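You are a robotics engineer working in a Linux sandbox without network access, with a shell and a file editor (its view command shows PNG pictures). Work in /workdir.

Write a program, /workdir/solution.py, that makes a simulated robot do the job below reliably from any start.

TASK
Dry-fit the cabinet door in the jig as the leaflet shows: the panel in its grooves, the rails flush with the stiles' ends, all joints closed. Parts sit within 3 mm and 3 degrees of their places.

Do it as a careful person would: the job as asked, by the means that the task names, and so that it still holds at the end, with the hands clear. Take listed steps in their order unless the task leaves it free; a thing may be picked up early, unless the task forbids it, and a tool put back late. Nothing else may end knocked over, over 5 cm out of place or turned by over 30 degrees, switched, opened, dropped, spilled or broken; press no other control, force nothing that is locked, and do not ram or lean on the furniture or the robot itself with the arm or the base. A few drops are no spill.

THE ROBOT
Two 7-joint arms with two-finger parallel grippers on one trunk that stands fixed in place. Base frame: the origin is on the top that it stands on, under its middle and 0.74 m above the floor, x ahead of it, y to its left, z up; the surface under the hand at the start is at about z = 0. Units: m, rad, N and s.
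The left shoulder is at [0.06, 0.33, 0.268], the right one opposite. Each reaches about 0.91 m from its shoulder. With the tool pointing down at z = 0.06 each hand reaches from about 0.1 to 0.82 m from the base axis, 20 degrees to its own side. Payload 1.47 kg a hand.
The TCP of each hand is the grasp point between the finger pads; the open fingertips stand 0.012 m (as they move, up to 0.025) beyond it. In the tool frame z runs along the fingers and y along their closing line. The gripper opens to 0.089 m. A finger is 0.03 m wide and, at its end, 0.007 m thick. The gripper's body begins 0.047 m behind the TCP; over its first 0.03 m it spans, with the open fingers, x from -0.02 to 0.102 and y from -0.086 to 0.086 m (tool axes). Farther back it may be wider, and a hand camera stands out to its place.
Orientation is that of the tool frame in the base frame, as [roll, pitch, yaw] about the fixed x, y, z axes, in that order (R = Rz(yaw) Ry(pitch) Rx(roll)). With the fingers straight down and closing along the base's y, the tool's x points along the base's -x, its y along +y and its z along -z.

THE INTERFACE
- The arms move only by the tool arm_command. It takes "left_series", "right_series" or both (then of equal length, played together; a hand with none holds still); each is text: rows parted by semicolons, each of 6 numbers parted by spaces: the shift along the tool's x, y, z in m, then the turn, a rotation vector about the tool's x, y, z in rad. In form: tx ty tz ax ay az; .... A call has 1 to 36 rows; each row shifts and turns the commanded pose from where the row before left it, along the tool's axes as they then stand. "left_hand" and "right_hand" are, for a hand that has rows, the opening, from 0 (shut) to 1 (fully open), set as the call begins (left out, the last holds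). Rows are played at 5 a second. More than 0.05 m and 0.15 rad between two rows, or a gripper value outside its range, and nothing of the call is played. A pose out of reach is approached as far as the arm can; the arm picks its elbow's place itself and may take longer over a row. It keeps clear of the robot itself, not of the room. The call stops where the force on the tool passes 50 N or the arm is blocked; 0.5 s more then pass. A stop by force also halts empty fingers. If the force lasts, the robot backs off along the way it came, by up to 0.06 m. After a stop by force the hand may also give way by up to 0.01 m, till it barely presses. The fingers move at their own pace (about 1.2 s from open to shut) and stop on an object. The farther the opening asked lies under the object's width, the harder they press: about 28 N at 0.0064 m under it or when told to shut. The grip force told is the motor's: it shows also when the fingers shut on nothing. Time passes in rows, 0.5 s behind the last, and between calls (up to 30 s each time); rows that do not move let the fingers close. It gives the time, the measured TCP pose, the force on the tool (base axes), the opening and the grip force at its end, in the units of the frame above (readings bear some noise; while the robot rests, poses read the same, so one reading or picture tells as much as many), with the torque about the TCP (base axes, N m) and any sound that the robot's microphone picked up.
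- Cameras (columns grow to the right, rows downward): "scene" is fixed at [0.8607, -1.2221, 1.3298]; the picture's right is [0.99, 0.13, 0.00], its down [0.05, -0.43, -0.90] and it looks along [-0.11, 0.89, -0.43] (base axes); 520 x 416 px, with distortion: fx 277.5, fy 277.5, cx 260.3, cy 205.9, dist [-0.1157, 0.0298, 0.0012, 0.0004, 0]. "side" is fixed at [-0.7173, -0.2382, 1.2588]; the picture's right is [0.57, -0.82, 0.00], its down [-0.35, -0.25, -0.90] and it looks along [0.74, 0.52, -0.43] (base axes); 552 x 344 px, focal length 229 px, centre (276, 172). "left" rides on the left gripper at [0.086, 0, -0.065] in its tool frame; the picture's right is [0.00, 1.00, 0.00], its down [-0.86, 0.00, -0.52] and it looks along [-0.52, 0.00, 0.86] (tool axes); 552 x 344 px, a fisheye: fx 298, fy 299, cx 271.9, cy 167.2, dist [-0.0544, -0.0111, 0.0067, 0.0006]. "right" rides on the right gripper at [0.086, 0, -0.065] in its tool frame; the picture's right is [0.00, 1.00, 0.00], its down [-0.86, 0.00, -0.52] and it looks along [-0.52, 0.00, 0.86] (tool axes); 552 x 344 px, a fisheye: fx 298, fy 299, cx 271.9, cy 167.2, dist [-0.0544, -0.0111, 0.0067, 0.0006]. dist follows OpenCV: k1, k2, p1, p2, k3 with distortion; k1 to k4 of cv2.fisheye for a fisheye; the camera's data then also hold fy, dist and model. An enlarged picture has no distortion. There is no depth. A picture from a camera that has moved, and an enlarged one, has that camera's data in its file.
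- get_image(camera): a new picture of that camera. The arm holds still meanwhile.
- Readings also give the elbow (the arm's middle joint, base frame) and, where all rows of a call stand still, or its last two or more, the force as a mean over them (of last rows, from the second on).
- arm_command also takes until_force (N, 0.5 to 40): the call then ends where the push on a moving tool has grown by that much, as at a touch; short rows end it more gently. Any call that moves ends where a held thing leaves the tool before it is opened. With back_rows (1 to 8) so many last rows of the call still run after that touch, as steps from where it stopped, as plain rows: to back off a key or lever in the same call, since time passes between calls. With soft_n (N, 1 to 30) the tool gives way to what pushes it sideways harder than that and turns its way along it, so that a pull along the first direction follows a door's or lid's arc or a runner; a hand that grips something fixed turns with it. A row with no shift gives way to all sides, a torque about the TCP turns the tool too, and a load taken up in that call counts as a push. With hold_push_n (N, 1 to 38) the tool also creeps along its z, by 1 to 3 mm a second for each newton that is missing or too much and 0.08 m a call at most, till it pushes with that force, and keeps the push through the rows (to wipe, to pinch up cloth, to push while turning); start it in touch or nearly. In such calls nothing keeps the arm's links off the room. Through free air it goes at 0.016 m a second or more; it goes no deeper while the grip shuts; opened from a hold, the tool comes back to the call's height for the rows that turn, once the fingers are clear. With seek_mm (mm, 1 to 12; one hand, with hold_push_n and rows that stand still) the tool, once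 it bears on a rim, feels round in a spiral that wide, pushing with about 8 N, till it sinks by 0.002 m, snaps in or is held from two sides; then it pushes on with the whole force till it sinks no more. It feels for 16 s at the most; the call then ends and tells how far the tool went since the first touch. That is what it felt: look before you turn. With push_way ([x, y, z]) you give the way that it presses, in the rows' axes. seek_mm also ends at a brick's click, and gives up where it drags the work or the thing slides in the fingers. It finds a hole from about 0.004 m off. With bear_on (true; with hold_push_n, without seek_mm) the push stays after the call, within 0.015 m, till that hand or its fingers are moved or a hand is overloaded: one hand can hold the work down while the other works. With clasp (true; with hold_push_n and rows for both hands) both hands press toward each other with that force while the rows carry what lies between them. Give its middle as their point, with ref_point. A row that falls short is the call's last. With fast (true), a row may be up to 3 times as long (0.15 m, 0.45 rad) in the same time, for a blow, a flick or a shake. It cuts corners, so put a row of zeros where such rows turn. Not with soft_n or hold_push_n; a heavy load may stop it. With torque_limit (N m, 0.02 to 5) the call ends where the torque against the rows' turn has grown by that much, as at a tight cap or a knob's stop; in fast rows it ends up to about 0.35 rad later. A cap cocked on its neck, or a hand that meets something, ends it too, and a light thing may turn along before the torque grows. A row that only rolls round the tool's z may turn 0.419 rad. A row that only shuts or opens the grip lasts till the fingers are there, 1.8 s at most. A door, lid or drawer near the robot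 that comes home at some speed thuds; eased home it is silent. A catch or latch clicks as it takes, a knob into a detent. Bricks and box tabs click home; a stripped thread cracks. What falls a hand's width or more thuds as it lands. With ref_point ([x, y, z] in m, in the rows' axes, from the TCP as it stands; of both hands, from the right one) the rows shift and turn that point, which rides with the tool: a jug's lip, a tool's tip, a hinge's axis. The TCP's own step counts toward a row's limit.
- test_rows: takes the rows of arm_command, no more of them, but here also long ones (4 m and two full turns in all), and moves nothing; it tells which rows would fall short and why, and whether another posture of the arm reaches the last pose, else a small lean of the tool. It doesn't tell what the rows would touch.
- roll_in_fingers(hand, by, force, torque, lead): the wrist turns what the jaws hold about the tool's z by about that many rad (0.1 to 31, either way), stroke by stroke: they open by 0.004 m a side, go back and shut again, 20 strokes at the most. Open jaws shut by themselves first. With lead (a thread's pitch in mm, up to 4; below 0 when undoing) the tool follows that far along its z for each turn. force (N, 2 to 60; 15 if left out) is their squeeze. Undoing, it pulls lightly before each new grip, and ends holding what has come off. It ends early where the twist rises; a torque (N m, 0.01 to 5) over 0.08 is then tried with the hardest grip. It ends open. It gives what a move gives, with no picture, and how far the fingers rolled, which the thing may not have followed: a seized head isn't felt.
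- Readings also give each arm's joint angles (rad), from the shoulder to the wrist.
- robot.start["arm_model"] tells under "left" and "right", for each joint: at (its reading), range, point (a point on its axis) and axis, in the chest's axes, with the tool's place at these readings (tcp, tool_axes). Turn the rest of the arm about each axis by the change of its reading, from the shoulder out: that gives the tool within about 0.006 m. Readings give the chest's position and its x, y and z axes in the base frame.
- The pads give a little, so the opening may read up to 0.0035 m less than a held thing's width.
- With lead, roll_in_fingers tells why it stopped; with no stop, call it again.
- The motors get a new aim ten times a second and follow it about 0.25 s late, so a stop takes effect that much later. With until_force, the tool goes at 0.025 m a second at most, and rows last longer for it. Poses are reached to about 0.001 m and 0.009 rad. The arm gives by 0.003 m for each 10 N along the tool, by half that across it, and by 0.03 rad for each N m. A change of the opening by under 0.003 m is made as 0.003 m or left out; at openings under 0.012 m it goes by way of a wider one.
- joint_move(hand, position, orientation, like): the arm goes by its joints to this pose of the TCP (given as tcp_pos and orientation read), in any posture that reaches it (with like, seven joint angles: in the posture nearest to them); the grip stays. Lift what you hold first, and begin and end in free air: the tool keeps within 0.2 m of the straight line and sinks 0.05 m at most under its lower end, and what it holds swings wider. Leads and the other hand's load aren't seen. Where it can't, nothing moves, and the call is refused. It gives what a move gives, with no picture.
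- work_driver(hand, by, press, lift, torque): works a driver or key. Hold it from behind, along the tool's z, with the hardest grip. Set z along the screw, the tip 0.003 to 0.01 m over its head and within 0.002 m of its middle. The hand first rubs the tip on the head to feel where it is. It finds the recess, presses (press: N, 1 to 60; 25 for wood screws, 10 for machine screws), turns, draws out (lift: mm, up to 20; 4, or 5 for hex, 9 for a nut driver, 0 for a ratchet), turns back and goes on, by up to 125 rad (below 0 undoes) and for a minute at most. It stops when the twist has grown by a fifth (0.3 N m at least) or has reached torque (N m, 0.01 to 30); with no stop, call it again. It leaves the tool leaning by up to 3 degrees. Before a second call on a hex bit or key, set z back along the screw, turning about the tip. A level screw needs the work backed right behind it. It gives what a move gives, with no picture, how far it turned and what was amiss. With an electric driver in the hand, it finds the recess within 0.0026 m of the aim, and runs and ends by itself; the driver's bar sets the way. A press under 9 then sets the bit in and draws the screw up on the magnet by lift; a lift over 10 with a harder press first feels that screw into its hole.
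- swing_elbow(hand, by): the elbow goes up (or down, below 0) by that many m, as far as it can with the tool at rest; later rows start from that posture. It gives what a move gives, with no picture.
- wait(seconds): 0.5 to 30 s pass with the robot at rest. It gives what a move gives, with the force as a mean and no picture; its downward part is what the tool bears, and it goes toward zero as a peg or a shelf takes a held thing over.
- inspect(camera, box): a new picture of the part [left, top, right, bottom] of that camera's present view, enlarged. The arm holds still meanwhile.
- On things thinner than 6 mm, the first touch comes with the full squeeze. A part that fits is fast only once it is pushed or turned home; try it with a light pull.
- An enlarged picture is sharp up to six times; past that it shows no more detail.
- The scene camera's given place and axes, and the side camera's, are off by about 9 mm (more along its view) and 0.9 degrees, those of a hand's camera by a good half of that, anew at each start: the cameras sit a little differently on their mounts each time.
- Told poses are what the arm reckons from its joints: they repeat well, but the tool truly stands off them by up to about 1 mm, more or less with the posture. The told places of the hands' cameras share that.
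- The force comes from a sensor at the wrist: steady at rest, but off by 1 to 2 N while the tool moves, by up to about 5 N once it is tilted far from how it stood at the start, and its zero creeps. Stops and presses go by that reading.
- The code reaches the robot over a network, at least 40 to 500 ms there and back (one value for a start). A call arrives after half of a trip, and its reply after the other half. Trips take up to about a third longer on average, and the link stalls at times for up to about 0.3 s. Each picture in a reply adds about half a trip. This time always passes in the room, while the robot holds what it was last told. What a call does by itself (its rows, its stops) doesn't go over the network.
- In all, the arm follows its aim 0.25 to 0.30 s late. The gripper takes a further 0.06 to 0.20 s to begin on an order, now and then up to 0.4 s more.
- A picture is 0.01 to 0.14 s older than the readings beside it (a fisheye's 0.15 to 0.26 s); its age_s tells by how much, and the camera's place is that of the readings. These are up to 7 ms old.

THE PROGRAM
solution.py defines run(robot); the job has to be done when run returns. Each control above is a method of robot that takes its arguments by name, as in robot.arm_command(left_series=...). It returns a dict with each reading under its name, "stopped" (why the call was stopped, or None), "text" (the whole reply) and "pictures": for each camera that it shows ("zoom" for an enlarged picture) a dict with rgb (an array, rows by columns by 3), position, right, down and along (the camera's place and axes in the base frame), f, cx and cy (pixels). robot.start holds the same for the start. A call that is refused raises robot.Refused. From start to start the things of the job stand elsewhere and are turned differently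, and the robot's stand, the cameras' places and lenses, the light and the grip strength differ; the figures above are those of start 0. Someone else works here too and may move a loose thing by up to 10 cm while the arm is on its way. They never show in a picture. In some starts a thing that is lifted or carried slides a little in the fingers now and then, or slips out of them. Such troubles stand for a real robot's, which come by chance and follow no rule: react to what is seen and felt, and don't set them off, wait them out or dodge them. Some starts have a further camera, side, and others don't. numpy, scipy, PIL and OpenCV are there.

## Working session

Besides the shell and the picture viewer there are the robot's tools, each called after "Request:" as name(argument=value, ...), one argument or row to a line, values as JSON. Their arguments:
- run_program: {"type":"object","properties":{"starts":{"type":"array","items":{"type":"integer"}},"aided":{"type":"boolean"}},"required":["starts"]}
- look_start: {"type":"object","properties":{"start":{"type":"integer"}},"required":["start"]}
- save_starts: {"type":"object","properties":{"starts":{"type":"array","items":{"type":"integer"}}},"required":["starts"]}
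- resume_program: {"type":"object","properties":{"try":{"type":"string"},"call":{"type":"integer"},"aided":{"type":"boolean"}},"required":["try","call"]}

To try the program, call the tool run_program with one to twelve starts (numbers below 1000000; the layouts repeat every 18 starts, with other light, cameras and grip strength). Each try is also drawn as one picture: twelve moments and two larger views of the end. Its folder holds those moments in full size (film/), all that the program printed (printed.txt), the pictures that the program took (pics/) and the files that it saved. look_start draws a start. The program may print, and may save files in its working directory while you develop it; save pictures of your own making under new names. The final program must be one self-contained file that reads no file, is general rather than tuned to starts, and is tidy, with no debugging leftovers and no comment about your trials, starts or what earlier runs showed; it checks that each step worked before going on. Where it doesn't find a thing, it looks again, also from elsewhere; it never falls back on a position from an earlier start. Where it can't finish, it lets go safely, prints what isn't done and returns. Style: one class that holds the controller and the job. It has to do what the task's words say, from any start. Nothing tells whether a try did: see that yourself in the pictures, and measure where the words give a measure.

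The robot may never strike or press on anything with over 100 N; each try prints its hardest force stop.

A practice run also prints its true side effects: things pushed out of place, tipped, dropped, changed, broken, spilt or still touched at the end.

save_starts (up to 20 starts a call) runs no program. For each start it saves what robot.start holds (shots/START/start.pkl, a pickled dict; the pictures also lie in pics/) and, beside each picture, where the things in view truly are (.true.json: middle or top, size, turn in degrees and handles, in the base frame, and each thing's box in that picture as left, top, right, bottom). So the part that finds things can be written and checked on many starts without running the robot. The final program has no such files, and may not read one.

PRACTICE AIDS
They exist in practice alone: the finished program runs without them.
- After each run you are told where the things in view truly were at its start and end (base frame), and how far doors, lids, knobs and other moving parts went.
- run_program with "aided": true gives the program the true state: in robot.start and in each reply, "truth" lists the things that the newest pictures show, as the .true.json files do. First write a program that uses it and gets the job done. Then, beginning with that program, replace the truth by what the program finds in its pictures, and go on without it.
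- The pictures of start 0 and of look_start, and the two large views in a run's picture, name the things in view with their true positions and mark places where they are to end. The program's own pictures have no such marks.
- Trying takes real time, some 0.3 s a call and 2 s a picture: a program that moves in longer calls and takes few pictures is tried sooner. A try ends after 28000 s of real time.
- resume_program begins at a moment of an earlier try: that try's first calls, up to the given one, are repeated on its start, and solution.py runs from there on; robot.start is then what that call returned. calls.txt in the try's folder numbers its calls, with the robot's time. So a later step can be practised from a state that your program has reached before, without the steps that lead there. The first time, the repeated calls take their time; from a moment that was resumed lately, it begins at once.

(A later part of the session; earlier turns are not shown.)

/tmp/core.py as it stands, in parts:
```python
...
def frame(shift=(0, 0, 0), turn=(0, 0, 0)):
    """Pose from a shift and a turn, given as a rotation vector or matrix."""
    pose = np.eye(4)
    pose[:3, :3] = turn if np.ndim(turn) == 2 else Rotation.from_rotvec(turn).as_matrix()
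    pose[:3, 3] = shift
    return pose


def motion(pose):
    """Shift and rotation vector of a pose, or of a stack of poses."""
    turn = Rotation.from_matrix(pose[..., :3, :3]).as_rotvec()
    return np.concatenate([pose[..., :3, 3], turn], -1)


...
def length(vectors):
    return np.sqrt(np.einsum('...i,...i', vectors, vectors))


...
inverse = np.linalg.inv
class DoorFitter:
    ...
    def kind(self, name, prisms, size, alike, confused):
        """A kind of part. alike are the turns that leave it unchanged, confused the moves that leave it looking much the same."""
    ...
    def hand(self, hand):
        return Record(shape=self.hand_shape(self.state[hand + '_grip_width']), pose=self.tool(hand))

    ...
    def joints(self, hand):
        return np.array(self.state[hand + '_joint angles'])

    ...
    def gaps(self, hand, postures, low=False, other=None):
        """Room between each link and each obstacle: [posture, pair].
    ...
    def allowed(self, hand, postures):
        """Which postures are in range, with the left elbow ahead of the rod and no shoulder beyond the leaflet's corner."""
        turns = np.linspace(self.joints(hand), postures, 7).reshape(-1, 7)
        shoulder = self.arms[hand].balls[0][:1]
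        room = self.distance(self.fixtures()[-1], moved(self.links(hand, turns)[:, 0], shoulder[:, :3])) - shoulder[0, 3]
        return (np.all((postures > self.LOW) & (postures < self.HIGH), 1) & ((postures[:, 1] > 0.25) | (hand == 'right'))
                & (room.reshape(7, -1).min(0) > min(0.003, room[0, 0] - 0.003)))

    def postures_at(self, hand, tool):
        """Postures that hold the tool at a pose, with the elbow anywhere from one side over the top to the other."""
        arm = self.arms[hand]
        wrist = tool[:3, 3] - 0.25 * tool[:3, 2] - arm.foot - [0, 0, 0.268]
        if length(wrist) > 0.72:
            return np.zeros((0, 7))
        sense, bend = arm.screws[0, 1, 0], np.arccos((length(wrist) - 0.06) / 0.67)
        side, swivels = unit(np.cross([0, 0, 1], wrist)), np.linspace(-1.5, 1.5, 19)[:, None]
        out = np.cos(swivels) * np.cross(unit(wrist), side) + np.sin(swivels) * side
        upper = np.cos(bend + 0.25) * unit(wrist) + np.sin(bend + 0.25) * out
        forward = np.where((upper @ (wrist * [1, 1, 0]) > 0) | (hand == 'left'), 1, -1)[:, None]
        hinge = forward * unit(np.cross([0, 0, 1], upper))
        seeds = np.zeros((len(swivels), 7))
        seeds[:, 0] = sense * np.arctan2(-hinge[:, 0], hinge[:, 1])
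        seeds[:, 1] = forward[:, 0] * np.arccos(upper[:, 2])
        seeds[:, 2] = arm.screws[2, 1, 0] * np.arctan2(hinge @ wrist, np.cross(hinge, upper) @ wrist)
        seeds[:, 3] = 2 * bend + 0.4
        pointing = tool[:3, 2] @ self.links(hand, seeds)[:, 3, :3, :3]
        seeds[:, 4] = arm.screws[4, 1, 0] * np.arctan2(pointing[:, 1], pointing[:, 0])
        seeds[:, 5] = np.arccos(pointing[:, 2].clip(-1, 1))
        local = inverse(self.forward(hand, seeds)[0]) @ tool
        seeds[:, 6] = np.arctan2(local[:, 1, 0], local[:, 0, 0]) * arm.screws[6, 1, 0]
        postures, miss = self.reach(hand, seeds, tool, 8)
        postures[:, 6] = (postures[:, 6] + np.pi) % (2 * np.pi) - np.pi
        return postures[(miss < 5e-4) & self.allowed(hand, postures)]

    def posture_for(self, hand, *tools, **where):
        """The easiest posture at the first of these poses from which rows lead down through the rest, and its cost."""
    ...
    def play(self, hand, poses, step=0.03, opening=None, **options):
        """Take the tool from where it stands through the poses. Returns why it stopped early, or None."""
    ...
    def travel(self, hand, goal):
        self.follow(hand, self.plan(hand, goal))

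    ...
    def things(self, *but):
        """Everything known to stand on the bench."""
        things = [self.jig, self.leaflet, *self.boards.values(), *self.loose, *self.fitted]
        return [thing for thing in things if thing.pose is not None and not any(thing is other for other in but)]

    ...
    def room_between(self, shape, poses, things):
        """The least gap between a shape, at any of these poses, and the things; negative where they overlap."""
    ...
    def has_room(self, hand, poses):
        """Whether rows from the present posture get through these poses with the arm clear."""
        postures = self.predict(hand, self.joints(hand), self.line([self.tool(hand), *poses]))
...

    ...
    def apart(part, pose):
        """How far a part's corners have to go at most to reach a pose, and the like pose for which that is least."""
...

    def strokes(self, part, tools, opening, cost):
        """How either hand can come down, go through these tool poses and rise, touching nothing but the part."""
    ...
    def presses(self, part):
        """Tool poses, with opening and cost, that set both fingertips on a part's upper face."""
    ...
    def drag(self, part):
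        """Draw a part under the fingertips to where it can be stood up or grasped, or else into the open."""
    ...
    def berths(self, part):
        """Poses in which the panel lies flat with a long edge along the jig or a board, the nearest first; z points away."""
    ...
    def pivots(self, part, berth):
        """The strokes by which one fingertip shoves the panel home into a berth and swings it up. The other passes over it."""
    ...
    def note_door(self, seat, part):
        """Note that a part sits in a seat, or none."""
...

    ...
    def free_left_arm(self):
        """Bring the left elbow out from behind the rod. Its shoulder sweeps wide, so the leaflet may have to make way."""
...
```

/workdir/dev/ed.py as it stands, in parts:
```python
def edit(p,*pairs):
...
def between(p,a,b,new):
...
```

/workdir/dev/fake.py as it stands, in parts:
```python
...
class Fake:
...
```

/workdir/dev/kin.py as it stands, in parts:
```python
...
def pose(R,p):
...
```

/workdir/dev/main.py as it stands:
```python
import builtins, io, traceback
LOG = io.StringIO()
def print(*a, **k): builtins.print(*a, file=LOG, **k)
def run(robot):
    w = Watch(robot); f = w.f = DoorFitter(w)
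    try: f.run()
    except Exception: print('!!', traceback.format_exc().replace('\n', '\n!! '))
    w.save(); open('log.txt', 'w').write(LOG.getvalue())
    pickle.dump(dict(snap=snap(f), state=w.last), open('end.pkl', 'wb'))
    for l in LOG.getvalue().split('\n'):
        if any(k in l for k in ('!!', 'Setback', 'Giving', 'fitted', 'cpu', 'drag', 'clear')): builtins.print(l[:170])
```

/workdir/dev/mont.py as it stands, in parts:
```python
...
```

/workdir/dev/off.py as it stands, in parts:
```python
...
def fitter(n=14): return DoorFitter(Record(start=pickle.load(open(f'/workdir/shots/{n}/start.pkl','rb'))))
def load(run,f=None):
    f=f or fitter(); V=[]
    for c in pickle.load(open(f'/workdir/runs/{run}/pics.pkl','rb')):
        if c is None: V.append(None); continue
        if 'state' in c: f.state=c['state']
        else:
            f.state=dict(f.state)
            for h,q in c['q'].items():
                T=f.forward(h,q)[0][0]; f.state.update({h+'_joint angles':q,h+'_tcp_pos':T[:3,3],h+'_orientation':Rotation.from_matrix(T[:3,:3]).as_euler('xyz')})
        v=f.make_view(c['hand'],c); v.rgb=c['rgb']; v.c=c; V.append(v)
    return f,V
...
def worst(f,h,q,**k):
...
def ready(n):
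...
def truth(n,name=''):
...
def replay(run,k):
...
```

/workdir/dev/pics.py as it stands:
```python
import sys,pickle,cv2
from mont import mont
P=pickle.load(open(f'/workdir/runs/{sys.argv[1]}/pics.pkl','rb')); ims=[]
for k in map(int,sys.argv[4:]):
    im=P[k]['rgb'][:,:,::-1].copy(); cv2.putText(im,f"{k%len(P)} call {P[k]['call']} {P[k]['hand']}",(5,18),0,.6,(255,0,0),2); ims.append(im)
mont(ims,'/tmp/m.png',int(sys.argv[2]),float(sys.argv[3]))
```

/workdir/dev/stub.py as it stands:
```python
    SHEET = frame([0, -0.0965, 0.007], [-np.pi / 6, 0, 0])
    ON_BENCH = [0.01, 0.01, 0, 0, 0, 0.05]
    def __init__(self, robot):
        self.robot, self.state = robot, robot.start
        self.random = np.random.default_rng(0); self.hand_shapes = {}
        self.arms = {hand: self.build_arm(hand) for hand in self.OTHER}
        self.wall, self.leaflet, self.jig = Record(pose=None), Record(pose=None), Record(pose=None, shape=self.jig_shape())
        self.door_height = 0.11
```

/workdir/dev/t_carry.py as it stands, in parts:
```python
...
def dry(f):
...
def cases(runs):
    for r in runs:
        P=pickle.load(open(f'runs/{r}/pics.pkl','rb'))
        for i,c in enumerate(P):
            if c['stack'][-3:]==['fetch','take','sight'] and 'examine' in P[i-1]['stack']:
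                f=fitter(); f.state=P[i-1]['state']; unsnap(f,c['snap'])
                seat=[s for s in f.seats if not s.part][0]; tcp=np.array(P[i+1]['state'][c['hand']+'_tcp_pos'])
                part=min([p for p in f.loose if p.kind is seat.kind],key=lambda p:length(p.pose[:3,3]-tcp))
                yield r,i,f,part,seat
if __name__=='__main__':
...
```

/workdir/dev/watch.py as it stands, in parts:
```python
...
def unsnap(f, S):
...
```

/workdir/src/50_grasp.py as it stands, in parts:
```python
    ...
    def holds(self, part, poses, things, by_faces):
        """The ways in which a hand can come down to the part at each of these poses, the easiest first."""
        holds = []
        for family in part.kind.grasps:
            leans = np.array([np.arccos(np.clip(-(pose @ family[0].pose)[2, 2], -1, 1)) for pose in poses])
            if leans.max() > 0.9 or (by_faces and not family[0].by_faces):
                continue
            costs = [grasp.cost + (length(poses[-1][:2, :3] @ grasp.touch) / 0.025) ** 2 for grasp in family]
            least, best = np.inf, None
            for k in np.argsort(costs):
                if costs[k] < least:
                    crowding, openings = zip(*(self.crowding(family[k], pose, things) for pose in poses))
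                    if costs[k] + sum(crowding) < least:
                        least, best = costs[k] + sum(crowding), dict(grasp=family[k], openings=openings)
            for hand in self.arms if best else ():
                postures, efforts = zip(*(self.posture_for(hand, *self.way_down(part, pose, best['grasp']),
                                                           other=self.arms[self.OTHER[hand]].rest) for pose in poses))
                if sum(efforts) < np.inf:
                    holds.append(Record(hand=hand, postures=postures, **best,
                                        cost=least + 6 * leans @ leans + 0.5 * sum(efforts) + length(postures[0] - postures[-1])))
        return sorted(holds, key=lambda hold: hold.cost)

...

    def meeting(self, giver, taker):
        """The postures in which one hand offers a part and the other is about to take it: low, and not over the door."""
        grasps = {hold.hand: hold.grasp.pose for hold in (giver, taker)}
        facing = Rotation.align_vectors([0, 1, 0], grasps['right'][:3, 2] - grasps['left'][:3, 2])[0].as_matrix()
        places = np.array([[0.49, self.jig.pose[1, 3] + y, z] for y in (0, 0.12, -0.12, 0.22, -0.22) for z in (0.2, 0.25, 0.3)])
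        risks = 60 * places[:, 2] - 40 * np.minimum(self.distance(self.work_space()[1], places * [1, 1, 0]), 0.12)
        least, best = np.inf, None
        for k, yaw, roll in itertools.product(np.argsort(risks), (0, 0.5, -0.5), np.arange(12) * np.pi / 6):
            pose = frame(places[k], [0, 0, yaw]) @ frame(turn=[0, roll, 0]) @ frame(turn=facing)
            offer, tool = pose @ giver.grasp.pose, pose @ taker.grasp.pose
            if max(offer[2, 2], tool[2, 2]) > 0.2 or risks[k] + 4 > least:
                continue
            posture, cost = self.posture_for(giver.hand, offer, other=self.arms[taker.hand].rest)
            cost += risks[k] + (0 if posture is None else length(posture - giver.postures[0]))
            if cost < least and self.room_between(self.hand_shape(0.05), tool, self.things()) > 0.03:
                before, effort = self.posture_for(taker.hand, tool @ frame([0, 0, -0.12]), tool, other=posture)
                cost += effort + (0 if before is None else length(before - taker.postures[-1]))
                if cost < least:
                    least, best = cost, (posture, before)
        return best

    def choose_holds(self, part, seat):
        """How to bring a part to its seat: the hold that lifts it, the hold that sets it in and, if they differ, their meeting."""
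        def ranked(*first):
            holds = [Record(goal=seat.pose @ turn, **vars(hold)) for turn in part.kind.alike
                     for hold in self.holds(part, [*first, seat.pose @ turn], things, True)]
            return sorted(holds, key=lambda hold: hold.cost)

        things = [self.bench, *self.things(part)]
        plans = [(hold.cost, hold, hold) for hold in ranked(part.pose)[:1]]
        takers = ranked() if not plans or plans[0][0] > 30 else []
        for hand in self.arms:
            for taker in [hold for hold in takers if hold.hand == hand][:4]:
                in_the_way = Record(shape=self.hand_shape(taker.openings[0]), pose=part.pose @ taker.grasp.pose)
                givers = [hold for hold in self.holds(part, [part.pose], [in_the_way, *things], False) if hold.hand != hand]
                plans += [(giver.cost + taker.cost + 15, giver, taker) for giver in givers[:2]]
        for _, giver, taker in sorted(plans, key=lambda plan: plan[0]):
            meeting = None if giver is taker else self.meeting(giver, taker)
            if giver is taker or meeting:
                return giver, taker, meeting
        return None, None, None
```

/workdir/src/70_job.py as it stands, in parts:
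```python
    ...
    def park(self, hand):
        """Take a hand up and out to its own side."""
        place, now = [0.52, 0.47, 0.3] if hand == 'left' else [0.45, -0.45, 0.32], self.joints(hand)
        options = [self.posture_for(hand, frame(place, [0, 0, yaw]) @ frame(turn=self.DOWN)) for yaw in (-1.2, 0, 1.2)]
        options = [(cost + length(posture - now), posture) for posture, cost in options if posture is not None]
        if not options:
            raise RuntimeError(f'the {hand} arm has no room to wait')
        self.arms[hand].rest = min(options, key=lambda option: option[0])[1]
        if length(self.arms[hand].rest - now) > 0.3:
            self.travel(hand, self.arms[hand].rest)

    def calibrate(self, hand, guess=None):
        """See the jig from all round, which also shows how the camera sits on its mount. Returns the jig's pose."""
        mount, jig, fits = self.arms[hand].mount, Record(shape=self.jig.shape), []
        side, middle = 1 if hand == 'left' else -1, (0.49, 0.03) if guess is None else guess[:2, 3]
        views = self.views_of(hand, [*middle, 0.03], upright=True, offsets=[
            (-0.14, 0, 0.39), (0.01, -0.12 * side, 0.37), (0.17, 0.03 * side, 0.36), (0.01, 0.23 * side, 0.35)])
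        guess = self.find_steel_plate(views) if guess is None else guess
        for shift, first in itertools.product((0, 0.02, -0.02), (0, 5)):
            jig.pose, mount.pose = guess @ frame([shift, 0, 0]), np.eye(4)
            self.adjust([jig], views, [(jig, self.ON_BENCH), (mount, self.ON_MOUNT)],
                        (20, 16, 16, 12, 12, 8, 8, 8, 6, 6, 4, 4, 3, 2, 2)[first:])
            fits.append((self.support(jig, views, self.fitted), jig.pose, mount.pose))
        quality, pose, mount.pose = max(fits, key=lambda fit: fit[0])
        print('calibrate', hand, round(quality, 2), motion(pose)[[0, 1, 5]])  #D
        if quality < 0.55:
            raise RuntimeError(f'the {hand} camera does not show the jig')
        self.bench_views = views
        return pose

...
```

```bash
cd /workdir && python3 - <<'E'
import sys; sys.path.insert(0,'dev')
from ed import *
edit('src/50_grasp.py',("    def meeting(self, giver, taker):","    def meeting(self, part, giver, taker):"),
("""        least, best = np.inf, None
        for k, yaw, roll in""","""        least, best = np.inf, None
        self.arms[giver.hand].load = Record(shape=part.shape, in_hand=inverse(giver.grasp.pose))
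        for k, yaw, roll in"""),
("""                    least, best = cost, (posture, before)
        return best""","""                    least, best = cost, (posture, before)
        self.arms[giver.hand].load = None
        return best"""),
("self.meeting(giver, taker)","self.meeting(part, giver, taker)"))
between('src/70_job.py','        place, now = [0.52','    def calibrate','''        arm, place = self.arms[hand], [0.52, 0.47, 0.3] if hand == 'left' else [0.45, -0.45, 0.32]
        if arm.rest is None:
            options = [self.posture_for(hand, frame(place, [0, 0, yaw]) @ frame(turn=self.DOWN)) for yaw in np.arange(-3, 3.1, 0.6)]
            options = [(cost + abs(posture[6]), posture) for posture, cost in options if posture is not None]
            if not options:
                raise RuntimeError(f'the {hand} arm has no room to wait')
            arm.rest = min(options, key=lambda option: option[0])[1]
        if length(arm.rest - self.joints(hand)) > 0.2:
            self.travel(hand, arm.rest)

''')
E
sed -n 1,22p src/70_job.py; cat dev/ed.py; cat dev/t_esc2.py; cat > /tmp/t2.py <<'E'
from off import *
from builtins import print
for r in (0,1,2,3,4,5,7,14):
    f,P=replay(f'024_start{r}',28)
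    for h in f.arms:
        old=f.arms[h].rest; f.arms[h].rest=None; f.travel=lambda *a:None; f.park(h); print(r,h,old,f.arms[h].rest,worst(f,h,f.arms[h].rest))
E
dev/py /tmp/t2.py
```

```text
    # ------------------------------------------------------------------ getting ready

    def park(self, hand):
        """Take a hand up and out to its own side."""
        arm, place = self.arms[hand], [0.52, 0.47, 0.3] if hand == 'left' else [0.45, -0.45, 0.32]
        if arm.rest is None:
            options = [self.posture_for(hand, frame(place, [0, 0, yaw]) @ frame(turn=self.DOWN)) for yaw in np.arange(-3, 3.1, 0.6)]
            options = [(cost + abs(posture[6]), posture) for posture, cost in options if posture is not None]
            if not options:
                raise RuntimeError(f'the {hand} arm has no room to wait')
            arm.rest = min(options, key=lambda option: option[0])[1]
        if length(arm.rest - self.joints(hand)) > 0.2:
            self.travel(hand, arm.rest)

    def calibrate(self, hand, guess=None):
        """See the jig from all round, which also shows how the camera sits on its mount. Returns the jig's pose."""
        mount, jig, fits = self.arms[hand].mount, Record(shape=self.jig.shape), []
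        side, middle = 1 if hand == 'left' else -1, (0.49, 0.03) if guess is None else guess[:2, 3]
        views = self.views_of(hand, [*middle, 0.03], upright=True, offsets=[
            (-0.14, 0, 0.39), (0.01, -0.12 * side, 0.37), (0.17, 0.03 * side, 0.36), (0.01, 0.23 * side, 0.35)])
        guess = self.find_steel_plate(views) if guess is None else guess
def edit(p,*pairs):
    s=open(p).read()
    for a,b in pairs:
        assert s.count(a)==1,(p,a,s.count(a)); s=s.replace(a,b)
    open(p,'w').write(s)
def between(p,a,b,new):
    s=open(p).read(); i=s.index(a); j=s.index(b,i) if b else len(s); open(p,'w').write(s[:i]+new+s[j:])
from off import *
import core as S
from fake import Fake
out=[]
for n in map(int,sys.argv[1:]):
    r=Fake(n,S,.05); f=r.f=S.DoorFitter(r); f.wall.pose=S.frame([-.002,.519+.1*(n%18==1),0]); f.leaflet.pose=S.frame([.19,-.055,0],[0,0,1.55]); t=time.time()
    try:
        f.park('right'); r.trace=[]; P=f.way_out(); f.follow('left',P); g=f.gaps('left',np.array(r.trace[4:])).min(1); k=g.argmin()
        print(n,f.gaps('left',P[4:]).min().round(3),r.calls,round(time.time()-t),worst(f,'left',r.trace[4+k])[0],end=' | ',flush=True)
    except RuntimeError as e: print(n,e)
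0 left [ 1.132   0.4351 -1.6749  1.8078  0.4394  1.3997 -2.5751] [ 0.9452  0.9655 -1.8893  1.7527  0.9109  1.7218 -0.2178] [(2, 'rod', 0.06), (2, 'head', 0.06)]
0 right [-0.2984 -0.2416  0.0001  2.03   -0.      1.3532 -2.2401] [-0.2986 -0.2414 -0.0001  2.0298 -0.0001  1.3531 -0.1572] [(2, 'rod', 0.06), (2, 'head', 0.06)]
1 left [ 1.133   0.435  -1.6757  1.8081  0.4393  1.3996  2.5083] [ 0.9974  0.8377 -1.8286  1.767   0.8034  1.6263 -0.1498] [(2, 'rod', 0.06), (2, 'head', 0.06)]
1 right [-0.2984 -0.2416  0.      2.0302 -0.      1.3531 -2.2399] [-0.2986 -0.2414 -0.0001  2.0298 -0.0001  1.3531 -0.1572] [(2, 'rod', 0.06), (2, 'head', 0.06)]
2 left [ 1.1333  0.4352 -1.6758  1.8084  0.4395  1.3993 -2.5748] [ 0.9452  0.9655 -1.8893  1.7527  0.9109  1.7218 -0.2178] [(2, 'rod', 0.06), (2, 'head', 0.06)]
2 right [-0.2987 -0.2417 -0.      2.0301  0.0001  1.3531  1.6429] [-0.2986 -0.2414 -0.0001  2.0298 -0.0001  1.3531 -0.1572] [(2, 'rod', 0.06), (2, 'head', 0.06)]
3 left [ 1.1334  0.4349 -1.6761  1.8084  0.4391  1.3995 -2.5748] [ 0.9452  0.9655 -1.8893  1.7527  0.9109  1.7218 -0.2178] [(2, 'rod', 0.06), (2, 'head', 0.06)]
3 right [-0.0374 -0.2484 -0.2292  2.0293 -0.0572  1.3547  1.694 ] [ 0.4738 -0.3173 -0.6612  2.0253 -0.1967  1.3737  0.0177] [(2, 'rod', 0.06), (2, 'head', 0.06)]
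4 left [ 1.1333  0.4351 -1.676   1.8084  0.4393  1.3994 -2.5749] [ 0.9452  0.9655 -1.8893  1.7527  0.9109  1.7218 -0.2178] [(2, 'rod', 0.06), (2, 'head', 0.06)]
4 right [-0.2985 -0.2412 -0.0001  2.0297  0.      1.3531 -2.24  ] [-0.2986 -0.2414 -0.0001  2.0298 -0.0001  1.3531 -0.1572] [(2, 'rod', 0.06), (2, 'head', 0.06)]
5 left [ 1.1333  0.4351 -1.6759  1.8081  0.4394  1.3996 -2.5747] [ 0.9974  0.8377 -1.8286  1.767   0.8034  1.6263 -0.1498] [(2, 'rod', 0.06), (2, 'head', 0.06)]
5 right [-0.2983 -0.2417 -0.0001  2.0301 -0.0001  1.353  -2.2401] [-0.2986 -0.2414 -0.0001  2.0298 -0.0001  1.3531 -0.1572] [(2, 'rod', 0.06), (2, 'head', 0.06)]
7 left [ 1.1332  0.4348 -1.6759  1.8082  0.4393  1.3996 -2.5749] [ 0.9452  0.9655 -1.8893  1.7527  0.9109  1.7218 -0.2178] [(2, 'rod', 0.06), (2, 'head', 0.06)]
7 right [-0.2985 -0.2415  0.0001  2.0301  0.      1.3532  1.6432] [-0.2986 -0.2414 -0.0001  2.0298 -0.0001  1.3531 -0.1572] [(2, 'rod', 0.06), (2, 'head', 0.06)]
14 left [ 1.1331  0.4349 -1.6757  1.8084  0.4394  1.3994 -2.5748] [ 0.889   1.0888 -1.9555  1.7391  1.0128  1.8237 -0.277 ] [(2, 'rod', 0.06), (2, 'head', 0.06)]
14 right [ 0.2343 -0.2737 -0.4633  2.0279 -0.1239  1.3612 -2.1299] [ 0.4738 -0.3173 -0.6612  2.0253 -0.1967  1.3737  0.0177] [(2, 'rod', 0.06), (2, 'head', 0.06)]
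```

```bash
cd /workdir && cat > /tmp/t2.py <<'E'
from off import *
from builtins import print
for r in (0,1,14):
    f,P=replay(f'024_start{r}',28)
    for place in ([.6,.5,.28],[.66,.5,.27],[.7,.5,.25],[.62,.6,.25],[.66,.6,.25],[.6,.66,.25]):
        o=[f.posture_for('left',frame(place,[0,0,yaw])@frame(turn=f.DOWN)) for yaw in np.arange(-3,3.1,.6)]
        o=[(c+abs(p[6]),p) for p,c in o if p is not None]
        if o: c,p=min(o,key=lambda x:x[0]); print(r,place,round(c,1),p,worst(f,'left',p)[0])
E
dev/py /tmp/t2.py
```

```text
0 [0.6, 0.5, 0.28] 0.2 [-0.3049  0.3084  0.0001  1.4977  0.0001  1.3355 -0.1633] (2, 'rod', 0.06)
0 [0.66, 0.5, 0.27] 0.1 [-0.2761  0.5476  0.0001  1.1717  0.0001  1.4222 -0.1344] (2, 'rod', 0.06)
0 [0.7, 0.5, 0.25] 0.9 [-0.2596  0.7532  0.0001  0.8946  0.0001  1.4938 -0.1179] (0, 'leaflet', 0.052)
0 [0.62, 0.6, 0.25] 0.3 [-0.4492  0.5349  0.0001  1.2485  0.0001  1.3581  0.2924] (2, 'rod', 0.06)
0 [0.66, 0.6, 0.25] 0.9 [-0.4228  0.7246  0.0001  0.9425  0.0001  1.4744 -0.2812] (0, 'leaflet', 0.053)
0 [0.6, 0.66, 0.25] 0.2 [-0.5485  0.5867  0.0001  1.1671  0.0001  1.3876  0.1932] (2, 'rod', 0.06)
1 [0.6, 0.5, 0.28] 1.3 [ 0.4971  0.5152 -1.0735  1.4786  0.4539  1.4163  0.1507] (2, 'rod', 0.06)
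14 [0.6, 0.5, 0.28] 0.2 [-0.3049  0.3084  0.0001  1.4977  0.0001  1.3355 -0.1633] (2, 'rod', 0.06)
14 [0.66, 0.5, 0.27] 0.1 [-0.2761  0.5476  0.0001  1.1717  0.0001  1.4222 -0.1344] (2, 'rod', 0.06)
14 [0.7, 0.5, 0.25] 0.9 [-0.2596  0.7532  0.0001  0.8946  0.0001  1.4938 -0.1179] (2, 'rod', 0.06)
14 [0.62, 0.6, 0.25] 0.3 [-0.4492  0.5349  0.0001  1.2485  0.0001  1.3581  0.2924] (2, 'rod', 0.06)
14 [0.66, 0.6, 0.25] 0.8 [-0.4228  0.7246  0.0001  0.9425  0.0001  1.4744 -0.2812] (2, 'rod', 0.06)
14 [0.6, 0.66, 0.25] 0.2 [-0.5485  0.5867  0.0001  1.1671  0.0001  1.3876  0.1932] (2, 'rod', 0.06)
```

```bash
cd /workdir && python3 - <<'E'
import sys; sys.path.insert(0,'dev')
from ed import *
edit('src/70_job.py',("""        arm, place = self.arms[hand], [0.52, 0.47, 0.3] if hand == 'left' else [0.45, -0.45, 0.32]
        if arm.rest is None:
            options = [self.posture_for(hand, frame(place, [0, 0, yaw]) @ frame(turn=self.DOWN)) for yaw in np.arange(-3, 3.1, 0.6)]
""","""        arm = self.arms[hand]
        if arm.rest is None:
            places = self.places([0.47, 0.55, 0.63], [1.5 * arm.foot[1]], np.arange(-3, 3, 0.6))
            options = [self.posture_for(hand, place @ frame([0, 0, 0.29], self.DOWN)) for place in places]
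"""))
edit('dev/t_carry.py',("                yield r,i,f,part,seat","""                tr=f.travel; f.travel=lambda *a:None
                for h in f.arms: f.arms[h].rest=None; f.park(h)
                f.travel=tr
                yield r,i,f,part,seat"""))
E
(timeout 570 dev/py dev/t_carry.py 024_start2 024_start5 024_start7 024_start1 024_start3 > /tmp/a.txt 2>&1 &
timeout 570 dev/py dev/t_carry.py 024_start0 024_start14 024_start4  > /tmp/b.txt 2>&1; wait); cat /tmp/a.txt /tmp/b.txt | grep -v "stile r w19 o.45, 45"
```

```text
start2 38 rail r w19 o[45, 45] t[ -1   0 -15] lean30 c8 - calls 7 rows 114 len 0.53 [0.35 0.04] [0.41 0.41 0.22] 6s
start2 53 rail l w57 o[83] t[ 0  1 -5] lean1 c4 r calls 28 rows 181 len 0.98 [ 0.45 -0.2 ] [0.59 0.39 0.26] 23s
start2 70 panel l w6 o[32, 32] t[-22   0 -28] lean16 c8 - calls 18 rows 159 len 0.56 [0.42 0.02] [0.5  0.41 0.27] 7s
start5 28 stile r w57 o[83] t[40  5  0] lean1 c10 l calls 16 rows 174 len 0.51 [ 0.43 -0.21] [0.5  0.02 0.29] 18s
start5 41 rail l w19 o[45, 45] t[  0   0 -17] lean0 c5 - calls 10 rows 165 len 0.47 [0.53 0.06] [0.59 0.34 0.24] 4s
start5 56 rail l w19 o[45] t[  0   0 -23] lean0 c3 r calls 15 rows 150 len 1.04 [ 0.37 -0.2 ] [0.61 0.45 0.26] 17s
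start7 39 rail l w19 o[45, 45] t[  3   0 -16] lean15 c4 - calls 4 rows 48 len 0.51 [ 0.39 -0.05] [0.61 0.24 0.21] 1s
start7 54 rail l w57 o[83] t[ 0 -1 12] lean3 c4 r calls 24 rows 171 len 0.68 [ 0.48 -0.07] [0.57 0.42 0.26] 26s
start7 71 panel l w6 o[32, 32] t[  0   0 -29] lean7 c7 - calls 28 rows 173 len 0.63 [ 0.46 -0.06] [0.49 0.39 0.27] 6s
start1 39 rail l w19 o[35, 45] t[-12   0 -16] lean15 c9 - calls 14 rows 66 len 0.48 [0.38 0.13] [0.44 0.45 0.22] 5s
start1 56 rail l w57 o[83] t[ 0 -1 -5] lean0 c4 r calls 14 rows 158 len 1.07 [ 0.47 -0.09] [0.62 0.57 0.25] 17s
start1 66 rail l w57 o[83] t[0 1 5] lean0 c4 r calls 17 rows 165 len 1.07 [ 0.47 -0.09] [0.62 0.57 0.25] 20s
start1 81 panel l w6 o[32, 32] t[  0   0 -29] lean7 c5 - calls 11 rows 67 len 0.52 [0.45 0.13] [0.53 0.49 0.24] 3s
start3 39 rail l w19 o[45, 45] t[  3   0 -16] lean15 c5 - calls 7 rows 111 len 0.40 [0.45 0.06] [0.63 0.22 0.22] 2s
start3 91 rail l w57 o[73] t[  0  -5 -19] lean0 c13 r calls 30 rows 216 len 0.75 [ 0.35 -0.04] [0.6  0.46 0.27] 30s
start3 108 panel l w6 o[32, 32] t[ 0  0 29] lean0 c6 - calls 24 rows 144 len 0.58 [0.43 0.01] [0.53 0.44 0.26] 6s
start0 28 stile r w19 o[27, 45] t[ 0  0 25] lean0 c25 - calls 5 rows 66 len 0.44 [ 0.47 -0.25] [0.54 0.02 0.22] 13s
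start0 39 rail l w19 o[45, 45] t[  0   0 -17] lean0 c7 - calls 23 rows 191 len 0.53 [0.48 0.11] [0.58 0.44 0.25] 5s
start0 50 rail l w19 o[45, 45] t[ -3   0 -16] lean18 c8 - calls 29 rows 177 len 0.55 [0.46 0.11] [0.58 0.44 0.23] 6s
start0 73 rail r w57 o[73] t[0 4 3] lean15 c10 l calls 23 rows 228 len 0.87 [ 0.33 -0.07] [0.49 0.35 0.27] 29s
start0 90 panel l w6 o[32, 32] t[-22   0 -28] lean15 c7 - calls 18 rows 127 len 0.53 [0.43 0.02] [0.47 0.39 0.28] 6s
start14 35 rail l w19 o[45, 45] t[  0   0 -17] lean0 c10 - calls 49 rows 309 len 0.86 [0.37 0.07] [0.66 0.41 0.22] 9s
start14 52 rail l w57 o[83] t[ 0  4 24] lean11 c10 r calls 30 rows 221 len 0.57 [ 0.46 -0.05] [0.5  0.26 0.26] 24s
start14 69 panel l w6 o[32, 32] t[-22   0 -28] lean15 c7 - calls 21 rows 125 len 0.49 [0.45 0.03] [0.47 0.36 0.26] 6s
start4 40 stile r w19 o[45] t[-40   0 -10] lean0 c5 l calls 15 rows 174 len 0.59 [ 0.49 -0.34] [0.52 0.04 0.28] 14s
start4 53 rail l w19 o[45, 45] t[ -3   0 -24] lean15 c6 - calls 5 rows 45 len 0.42 [0.37 0.13] [0.51 0.37 0.21] 3s
start4 68 rail r w57 o[83] t[ 0  5 27] lean18 c18 l calls 22 rows 214 len 0.59 [ 0.46 -0.05] [0.5  0.27 0.27] 26s
start4 85 panel l w6 o[32, 32] t[ -4   0 -28] lean15 c7 - calls 10 rows 49 len 0.50 [0.44 0.04] [0.5  0.39 0.25] 5s
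start4 112 stile r w57 o[73] t[-60   5   0] lean0 c13 l calls 19 rows 166 len 0.56 [ 0.49 -0.18] [0.52 0.04 0.33] 22s
```

```bash
cd /workdir && cat > dev/t_esc3.py <<'E'
from off import *
import core as S
from fake import Fake
from builtins import print
S.print=lambda *a,**k: print(*a,end=' ',flush=True)
for n in map(int,sys.argv[1:]):
    r=Fake(n,S,.05); f=r.f=S.DoorFitter(r); t=time.time()
    if f.joints('left')[1]>=.05: print(n,'free'); continue
    f.wall.pose=S.frame([-.002,.519+.1*(n%18==1),0])
    T=truth(n,'leaflet')
    if not T: print(n,'no truth'); continue
    T=T[0]; yaw=np.radians(T.get('turn',T.get('yaw_deg',T.get('turn_deg')))); f.leaflet.pose=S.frame([*T['centre'][:2],0],[0,0,yaw])
    def slide(goal): f.leaflet.pose=goal if goal is not home else f.leaflet.pose
    home=f.leaflet.pose; f.slide_leaflet=slide
    print(n,np.round(T['centre'][:2],3),round(yaw,2),end=' ')
    try:
        fol=f.follow
        def follow(h,P):
            r.trace=[]; c=r.calls; fol(h,P)
            if h=='left':
                g=f.gaps('left',np.array(r.trace[4:])).min(1); k=g.argmin()
                print(f.gaps('left',P[4:]).min().round(3),r.calls-c,worst(f,'left',r.trace[4+k])[0],k,end=' | ')
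        f.follow=follow
        f.free_left_arm(); print(round(time.time()-t),flush=True)
    except RuntimeError as e: print(n,e,flush=True)
E
dev/py -c "
from off import *
print(truth(2,'leaflet'))
f,P=replay('024_start2',28); print(motion(f.leaflet.pose),motion(f.wall.pose))" 2>&1 | tail -5; ls shots
```

```text
[{'name': 'leaflet', 'centre': [0.184, -0.006, 0.133], 'size': [0.42, 0.193, 0.265], 'yaw': 93.0, 'tilt': 0, 'foot_top_z': [0.0, 0.265], 'box': [-41, 120, -1, 187]}]
[ 0.1839 -0.0081  0.      0.     -0.      1.6394] [-0.0062  0.5301  0.     -0.      0.      0.0065]
0
1
10
1000
1001
11
12
13
14
15
16
17
18
2
20
21
3
32
36
37
38
39
4
40
41
42
43
44
45
46
47
48
49
5
50
51
52
53
54
55
56
57
58
59
6
60
61
62
63
64
65
66
67
68
69
7
70
71
72
73
74
75
8
9
```

```bash
cd /workdir && sed -i "s/np.radians(T.get('turn',T.get('yaw_deg',T.get('turn_deg'))))/np.radians(T['yaw'])/" dev/t_esc3.py && (timeout 560 dev/py dev/t_esc3.py 0 1 2 3 4 5 6 7 8 37 38 41 55 > /tmp/a.txt 2>&1 &
timeout 560 dev/py dev/t_esc3.py 9 10 11 12 13 14 15 16 17 56 59 60 73 > /tmp/b.txt 2>&1; wait); cat /tmp/a.txt /tmp/b.txt
```

```text
0 [0.197 0.043] 1.4 shift 0.1 0.015 25 (1, 'rod', 0.015) 103 | 0.06 1 (2, 'rod', 0.06) 0 | 21
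1 [0.19  0.045] 1.71 shift 0.08 0.016 13 (1, 'rod', 0.015) 74 | 0.06 1 (2, 'rod', 0.06) 0 | 18
2 [ 0.184 -0.006] 1.62 shift 0.06 0.015 22 (1, 'rod', 0.015) 132 | 0.06 1 (2, 'rod', 0.06) 0 | 29
3 no truth
4 [0.206 0.033] 1.61 shift 0.09 0.015 27 (1, 'rod', 0.015) 115 | 0.06 1 (2, 'rod', 0.06) 0 | 24
5 [0.174 0.041] 1.55 shift 0.11 0.016 21 (1, 'rod', 0.016) 116 | 0.06 1 (2, 'rod', 0.06) 0 | 23
6 [0.165 0.003] 1.52 shift 0.08 0.016 22 (1, 'rod', 0.016) 139 | 0.06 1 (2, 'rod', 0.06) 0 | 30
7 [0.169 0.016] 1.54 shift 0.09 7 the right arm does not get through
8 [0.208 0.033] 1.55 shift 0.09 0.016 19 (1, 'rod', 0.015) 112 | 0.06 1 (2, 'rod', 0.06) 0 | 22
37 [0.19  0.045] 1.71 shift 0.08 0.016 14 (1, 'rod', 0.016) 79 | 0.06 1 (2, 'rod', 0.06) 0 | 20
38 [ 0.184 -0.005] 1.62 shift 0.06 0.016 23 (1, 'rod', 0.016) 141 | 0.06 1 (2, 'rod', 0.06) 0 | 31
41 [0.174 0.041] 1.55 shift 0.11 0.016 20 (1, 'rod', 0.016) 114 | 0.06 1 (2, 'rod', 0.06) 0 | 16
55 [0.19  0.045] 1.71 shift 0.09 0.016 12 (1, 'rod', 0.015) 71 | 0.06 1 (2, 'rod', 0.06) 0 | 15
9 [0.197 0.014] 1.61 shift 0.08 0.016 23 (1, 'rod', 0.016) 139 | 0.06 1 (2, 'rod', 0.06) 0 | 28
10 [ 0.206 -0.017] 1.5 shift 0.04 0.015 24 (1, 'rod', 0.015) 102 | 0.06 1 (2, 'rod', 0.06) 0 | 19
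11 no truth
12 [ 0.196 -0.036] 1.41 shift 0.02 0.016 26 (1, 'rod', 0.015) 111 | 0.06 1 (2, 'rod', 0.06) 0 | 21
13 no truth
14 [ 0.186 -0.047] 1.5 shift 0.0 0.014 7 (1, 'rod', 0.013) 2 | 0.06 1 (2, 'rod', 0.06) 0 | 11
15 no truth
16 [ 0.177 -0.046] 1.52 shift 0.0 0.015 8 (1, 'rod', 0.015) 12 | 0.06 1 (2, 'rod', 0.06) 0 | 16
17 [0.198 0.042] 1.54 shift 0.11 0.016 25 (1, 'rod', 0.016) 110 | 0.06 1 (2, 'rod', 0.06) 0 | 23
56 [ 0.184 -0.006] 1.62 shift 0.06 0.016 24 (1, 'rod', 0.016) 134 | 0.06 1 (2, 'rod', 0.06) 0 | 29
59 [0.174 0.041] 1.55 shift 0.11 0.015 20 (1, 'rod', 0.015) 110 | 0.06 1 (2, 'rod', 0.06) 0 | 24
60 [0.165 0.003] 1.52 shift 0.08 0.016 18 (1, 'rod', 0.016) 107 | 0.06 1 (2, 'rod', 0.06) 0 | 23
73 [0.19  0.045] 1.71 shift 0.08 0.015 13 (1, 'rod', 0.015) 71 | 0.06 1 (2, 'rod', 0.06) 0 | 20
```

```bash
cd /workdir && python3 - <<'E'
import sys; sys.path.insert(0,'dev')
from ed import *
edit('src/70_job.py',("        if arm.rest is None:\n","        if arm.rest is None or self.gaps(hand, arm.rest).min() < 0.03 or not self.allowed(hand, arm.rest[None])[0]:\n"))
E
timeout 100 dev/py dev/t_esc3.py 7; cat > dev/t_flip.py <<'E'
from t_carry import *
import traceback
def end(run):
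    E=pickle.load(open(f'runs/{run}/end.pkl','rb')); f=fitter(); f.state=E['state']; unsnap(f,E['snap']); k=dry(f); core.print=print
    for h in f.arms: f.arms[h].rest=None
    for h in f.arms: f.park(h)
    return f,k
if __name__=='__main__':
  for run in sys.argv[1:]:
    f,k=end(run)
    for p in f.loose: print(p.kind.name,p.pose[:3,3],p.pose[2,:3],np.arctan2(p.pose[1,0],p.pose[0,0]))
    print('boards',[motion(b.pose)[[0,1,5]] for b in f.boards.values() if b.pose is not None],'jig',motion(f.jig.pose)[[0,1,5]])
    seat=[s for s in f.seats if not s.part][0]
    for part in [p for p in f.loose if p.kind is seat.kind]:
        t=time.time()
        if part.kind is f.panel:
            B=f.berths(part); print(len(B),'berths',[round(f.apart(part,b)[0],3) for b in B[:90:6]],time.time()-t)
            print([[s.hand[0] for s in f.pivots(part,b)] for b in B[:90:6]],time.time()-t)
        print([[s.hand[0] for s in f.strokes(part,p[:1],*p[1:])] for p in f.presses(part)],time.time()-t)
        print(f.drag(part),time.time()-t)
E
timeout 450 dev/py dev/t_flip.py 024_start7 024_start2 024_start5
```

```text
7 [0.169 0.016] 1.54 shift 0.09 0.015 19 (1, 'rod', 0.015) 111 | 0.06 1 (2, 'rod', 0.06) 0 | 22
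boards [array([ 0.5466, -0.2501,  0.0451]), array([0.5045, 0.3896, 1.6893])] jig [ 0.4775 -0.0616  3.0039]
panel [0.1663 0.42   0.0022] [ 0.003  -0.9998  0.0189] 2.785041243641732
stile [ 0.4623 -0.3198  0.0359] [-0.0049 -0.0279 -0.9996] -0.4103063152984343
boards [array([ 0.4742, -0.2882,  2.7355]), array([0.4629, 0.421 , 1.917 ])] jig [0.5009 0.0167 2.8469]
142 berths [np.float64(0.223), np.float64(0.242), np.float64(0.274), np.float64(0.321), np.float64(0.37), np.float64(0.389), np.float64(0.414), np.float64(0.436), np.float64(0.46), np.float64(0.488), np.float64(0.497), np.float64(0.51), np.float64(0.543), np.float64(0.563), np.float64(0.591)] 0.1616377830505371
[[], [], [], ['l', 'l', 'l', 'l'], ['l', 'l', 'l', 'l'], ['l', 'l', 'l', 'l'], ['l', 'l'], ['l', 'l', 'l'], ['l', 'l', 'l', 'l'], ['l', 'l', 'l', 'l'], ['l', 'l', 'l', 'l'], ['l', 'l', 'l', 'l'], ['l', 'r', 'l', 'r'], ['l', 'l'], ['l', 'r', 'l', 'r', 'l', 'r', 'l', 'r']] 3.1513216495513916
[[], [], [], [], [], [], [], [], [], [], [], [], [], [], [], [], [], [], [], [], [], [], [], [], [], [], [], [], [], [], [], [], [], [], [], [], [], [], [], [], [], [], [], [], [], [], [], []] 4.142081260681152
False 5.7010657787323
boards [array([ 0.4992, -0.3075,  0.3254]), array([0.4622, 0.359 , 1.9879])] jig [0.4497 0.0194 0.4366]
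```

```bash
cd /workdir && cat > /tmp/t3.py <<'E'
from t_flip import *
rng=np.random.default_rng(1)
run=sys.argv[1]
for trial in range(7):
    f,k=end(run); f.loose=[p for p in f.loose if p.kind is f.stile]
    for s in f.seats[3:]: f.note_door(s,None)
    f.picture=lambda *a:''
    f.touch_down=lambda part,stroke:(f.travel(stroke.hand,stroke.posture),print('   room',f.has_room(stroke.hand,stroke.tools),round(stroke.cost,1)),f.play(stroke.hand,stroke.tools[:1]),np.zeros(3))[-1]
    while 1:
        pose=frame([rng.uniform(.3,.62),rng.uniform(-.1,.55),.003],[0,0,rng.uniform(0,6.28)])@frame(turn=[np.pi/2,0,0])
        part=Record(kind=f.panel,shape=f.panel.shape,pose=pose)
        if f.room_between(part.shape,pose,f.things())>0: break
    f.loose.append(part); print(pose[:3,3],round(np.arctan2(pose[1,0],pose[0,0]),2)); t=time.time()
    try: print(f.drag(part),round(time.time()-t),flush=True)
    except Exception: traceback.print_exc()
E
(timeout 500 dev/py /tmp/t3.py 024_start2 > /tmp/a.txt 2>&1 & timeout 500 dev/py /tmp/t3.py 024_start7 > /tmp/b.txt 2>&1; wait); cat /tmp/a.txt /tmp/b.txt | grep -v dragged; tail -25 runs/024_start7/log.txt | cut -c1-200
```

```text
[0.5649 0.166  0.003 ] -2.83
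   drag left panel [0.5649 0.166  0.003 ] to [0.5611 0.1291 0.003 ] -0.6 [-0.0888  0.0457 -0.995 ] 0.08
   room True 0.8
True 5
[0.3897 0.2154 0.003 ] -0.12
   drag right panel [0.3897 0.2154 0.003 ] to [0.4558 0.161  0.003 ] -0.17 [-0.0124 -0.0991 -0.995 ] 0.08
   room True 0.8
True 4
[0.3127 0.2436 0.003 ] 2.88
   drag right panel [0.3127 0.2436 0.003 ] to [0.462  0.2612 0.003 ] 0.6 [ 0.0966 -0.0254 -0.995 ] 0.068999999906
   room True 5.2
True 5
[0.32   0.3169 0.003 ] -0.93
   drag right panel [0.32   0.3169 0.003 ] to [0.4845 0.1523 0.003 ] 0.63 [-0.2605  0.3483 -0.9004] 0.06899999990600003
   room True 4.6
True 6
[0.5863 0.1748 0.003 ] -2.58
   drag left panel [0.5863 0.1748 0.003 ] to [0.5802 0.1232 0.003 ] -0.86 [ 0.0846  0.0531 -0.995 ] 0.068999999906
   room True 0.8
True 4
[0.3078 0.3377 0.003 ] -0.51
   drag right panel [0.3078 0.3377 0.003 ] to [0.31   0.28   0.0027] -0.0 [-0.1177  0.4187 -0.9004] 0.08
   room True 4.6
True 8
[0.3339 0.3116 0.003 ] 2.39
   drag right panel [0.3339 0.3116 0.003 ] to [0.4654 0.1581 0.003 ] 0.46 [ 0.0682  0.0729 -0.995 ] 0.08
   room True 4.1
True 4
[0.6036 0.1027 0.003 ] 2.66
   drag left panel [0.6036 0.1027 0.003 ] to [0.5887 0.0492 0.003 ] 0.35 [-0.0297  0.0953 -0.995 ] 0.08
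   room True 0.8
True 4
[0.5649 0.166  0.003 ] -2.83
   drag left panel [0.5649 0.166  0.003 ] to [0.547  0.2436 0.003 ] -0.19 [-0.0951 -0.0304 -0.995 ] 0.06899999990599998
   room True 1.0
True 3
[0.3088 0.3898 0.003 ] -2.9
   drag left panel [0.3088 0.3898 0.003 ] to [0.3601 0.4177 0.003 ] 1.45 [-0.4227 -0.1025 -0.9004] 0.06899999990600003
   room True 6.3
True 3
[0.3897 0.2154 0.003 ] -0.12
   drag right panel [0.3897 0.2154 0.003 ] to [0.4676 0.2341 0.003 ] 0.24 [ 0.0991 -0.0124 -0.995 ] 0.068999999906
   room True 1.0
True 5
[0.3127 0.2436 0.003 ] 2.88
   drag left panel [0.3127 0.2436 0.003 ] to [0.4005 0.0752 0.003 ] 0.12 [-0.3756 -0.2193 -0.9004] 0.08
   room True 16.0
True 3
[0.32   0.3169 0.003 ] -0.93
   drag right panel [0.32   0.3169 0.003 ] to [0.3625 0.3978 0.003 ] -0.52 [ 0.0621  0.4305 -0.9004] 0.08
   room True 14.4
True 4
[0.3689 0.3156 0.003 ] -1.23
   drag left panel [0.3689 0.3156 0.003 ] to [0.3625 0.3978 0.003 ] -0.22 [-0.3932  0.1861 -0.9004] 0.08
   room True 10.5
True 3
   find panel [0.78, 0.77, 0.77]
<100><101><102><103>   find stile [0.29, 0.21]
<104><105><106><107>   find stile [0.33, 0.23]
<108><109><110><111>   find stile [0.85, 0.85, 0.85]
<112><113><114>   examine panel 0.77 [-0.7 -0.1 0.1|12 5 12]
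716 panel None None
716 Setback: no panel can be grasped.
<115><116>   check bottom stile 0.8 [0.3 0.0 -0.1|-0 -5 0]
   check first rail 0.7 [0.4 -0.1 1.1|0 -7 0]
   check second rail 0.76 [0.3 0.0 0.3|-0 2 -0]
<117><118><119><120>   find stile [0.2, 0.19]
   find panel [0.8, 0.8, 0.8]
<121><122><123><124>   find stile [0.23, 0.21]
   find panel [0.73, 0.73, 0.73]
<125><126><127><128>   find stile [0.23, 0.0, 0.0]
   find panel [0.78, 0.78, 0.77]
<129><130><131><132>   find stile [0.27, 0.18]
   find panel [0.78, 0.77, 0.77]
<133><134><135><136>   find stile [0.87, 0.87, 0.33]
<137><138><139>   examine panel 0.81 [-1.3 -0.6 -0.8|-3 3 7]
883 panel None None
883 Setback: no panel can be grasped.
Giving up: no panel can be grasped.
Not fitted: panel, top stile.
cpu 128 calls 893 pics 140
```

```bash
cd /workdir && grep -n -A8 "panel l w6" runs/024_start7/log.txt | cut -c1-200; cat > dev/mkresume.py <<'E'
# usage: mkresume.py RUN picidx [python statements run before assemble]
import sys,pickle,os,base64
run,k=sys.argv[1],int(sys.argv[2]); P=pickle.load(open(f'/workdir/runs/{run}/pics.pkl','rb')); c=P[k]
main=open('/workdir/dev/main.py').read()
extra=sys.argv[3] if len(sys.argv)>3 else 'pass'
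main=main.replace("    try: f.run()",f"    def ready():\n        unsnap(f, pickle.loads({pickle.dumps(c['snap'])!r}))\n        {extra}\n    f.get_ready = ready\n    try: f.run()")
open('/workdir/dev/resume.py','w').write(main); os.system('/workdir/dev/build resume'); print('call',c['call']-1,c['stack'])
E
dev/py dev/mkresume.py 024_start7 81; grep -n "" runs/024_start7/calls.txt | sed -n 495,503p | cut -c1-150
```

```text
call 497 ['<module>', 'run', 'run', 'assemble', 'fill', 'examine', 'views_of']
495:495 1141.1 s arm_command
496:496 1142.0 s swing_elbow
497:497 1143.2 s wait
498:498 1143.3 s inspect
499:499 1146.4 s arm_command
500:500 1150.1 s arm_command
501:501 1152.2 s arm_command
502:502 1153.2 s swing_elbow
503:503 1155.4 s arm_command
```

```bash
cd /workdir && grep -n -B2 -A9 "<7[0-3]>" runs/024_start7/log.txt | cut -c1-200; dev/py dev/pics.py 024_start7 3 0.6 81 82 83
```

```text
47-   lower 0 0 [0.4 -0.3 0.2|-1 2 1] [-0.4, 0.1, 0.2] [-0.03, 0.04, 0.01] True
48-<66><67>   check second rail 0.82 [0.3 0.1 -0.3|-0 1 -0]
49:<68><69><70>   examine panel 0.78 [1.3 -0.1 0.8|0 7 3]
50-411 panel r w6 o[32] t[-30   0 -33] lean46 c8 l w6 o[32] t[ 0  0 29] lean0 c2
51:<71>   sight right 0.63 [0.1 -0.6 -0.4|-0 0 0]
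52:<72>   sight right 0.51 [-0.0 -0.3 -0.1|-0 -0 0]
53-   gripped 0.0059 [1.5, -0.4, -0.4] [0.1 0.9 1.0|-5 -1 8]
54-433 Setback: the panel slipped out of the right hand.
55:<73><74>   check bottom stile 0.82 [0.3 -0.0 -0.3|-0 -6 0]
56-   check first rail 0.71 [0.2 0.0 0.9|0 -5 0]
57-   check second rail 0.78 [0.3 0.1 0.0|-0 3 0]
58-<75><76><77><78>   find panel [0.78, 0.78, 0.78]
59-<79><80><81>   examine panel 0.78 [0.4 0.9 -0.6|14 -1 7]
60-498 panel None None
61-498 Setback: no panel can be grasped.
62-<82><83>   check bottom stile 0.78 [0.1 0.2 -0.7|-0 -5 0]
63-   check first rail 0.71 [0.3 0.1 0.3|-0 -2 -0]
64-   check second rail 0.82 [0.3 -0.0 -0.3|0 2 -0]
```

Request:
run_program(
  starts=[],
)

```text
refused: 1 to 12 whole numbers below 1000000
```

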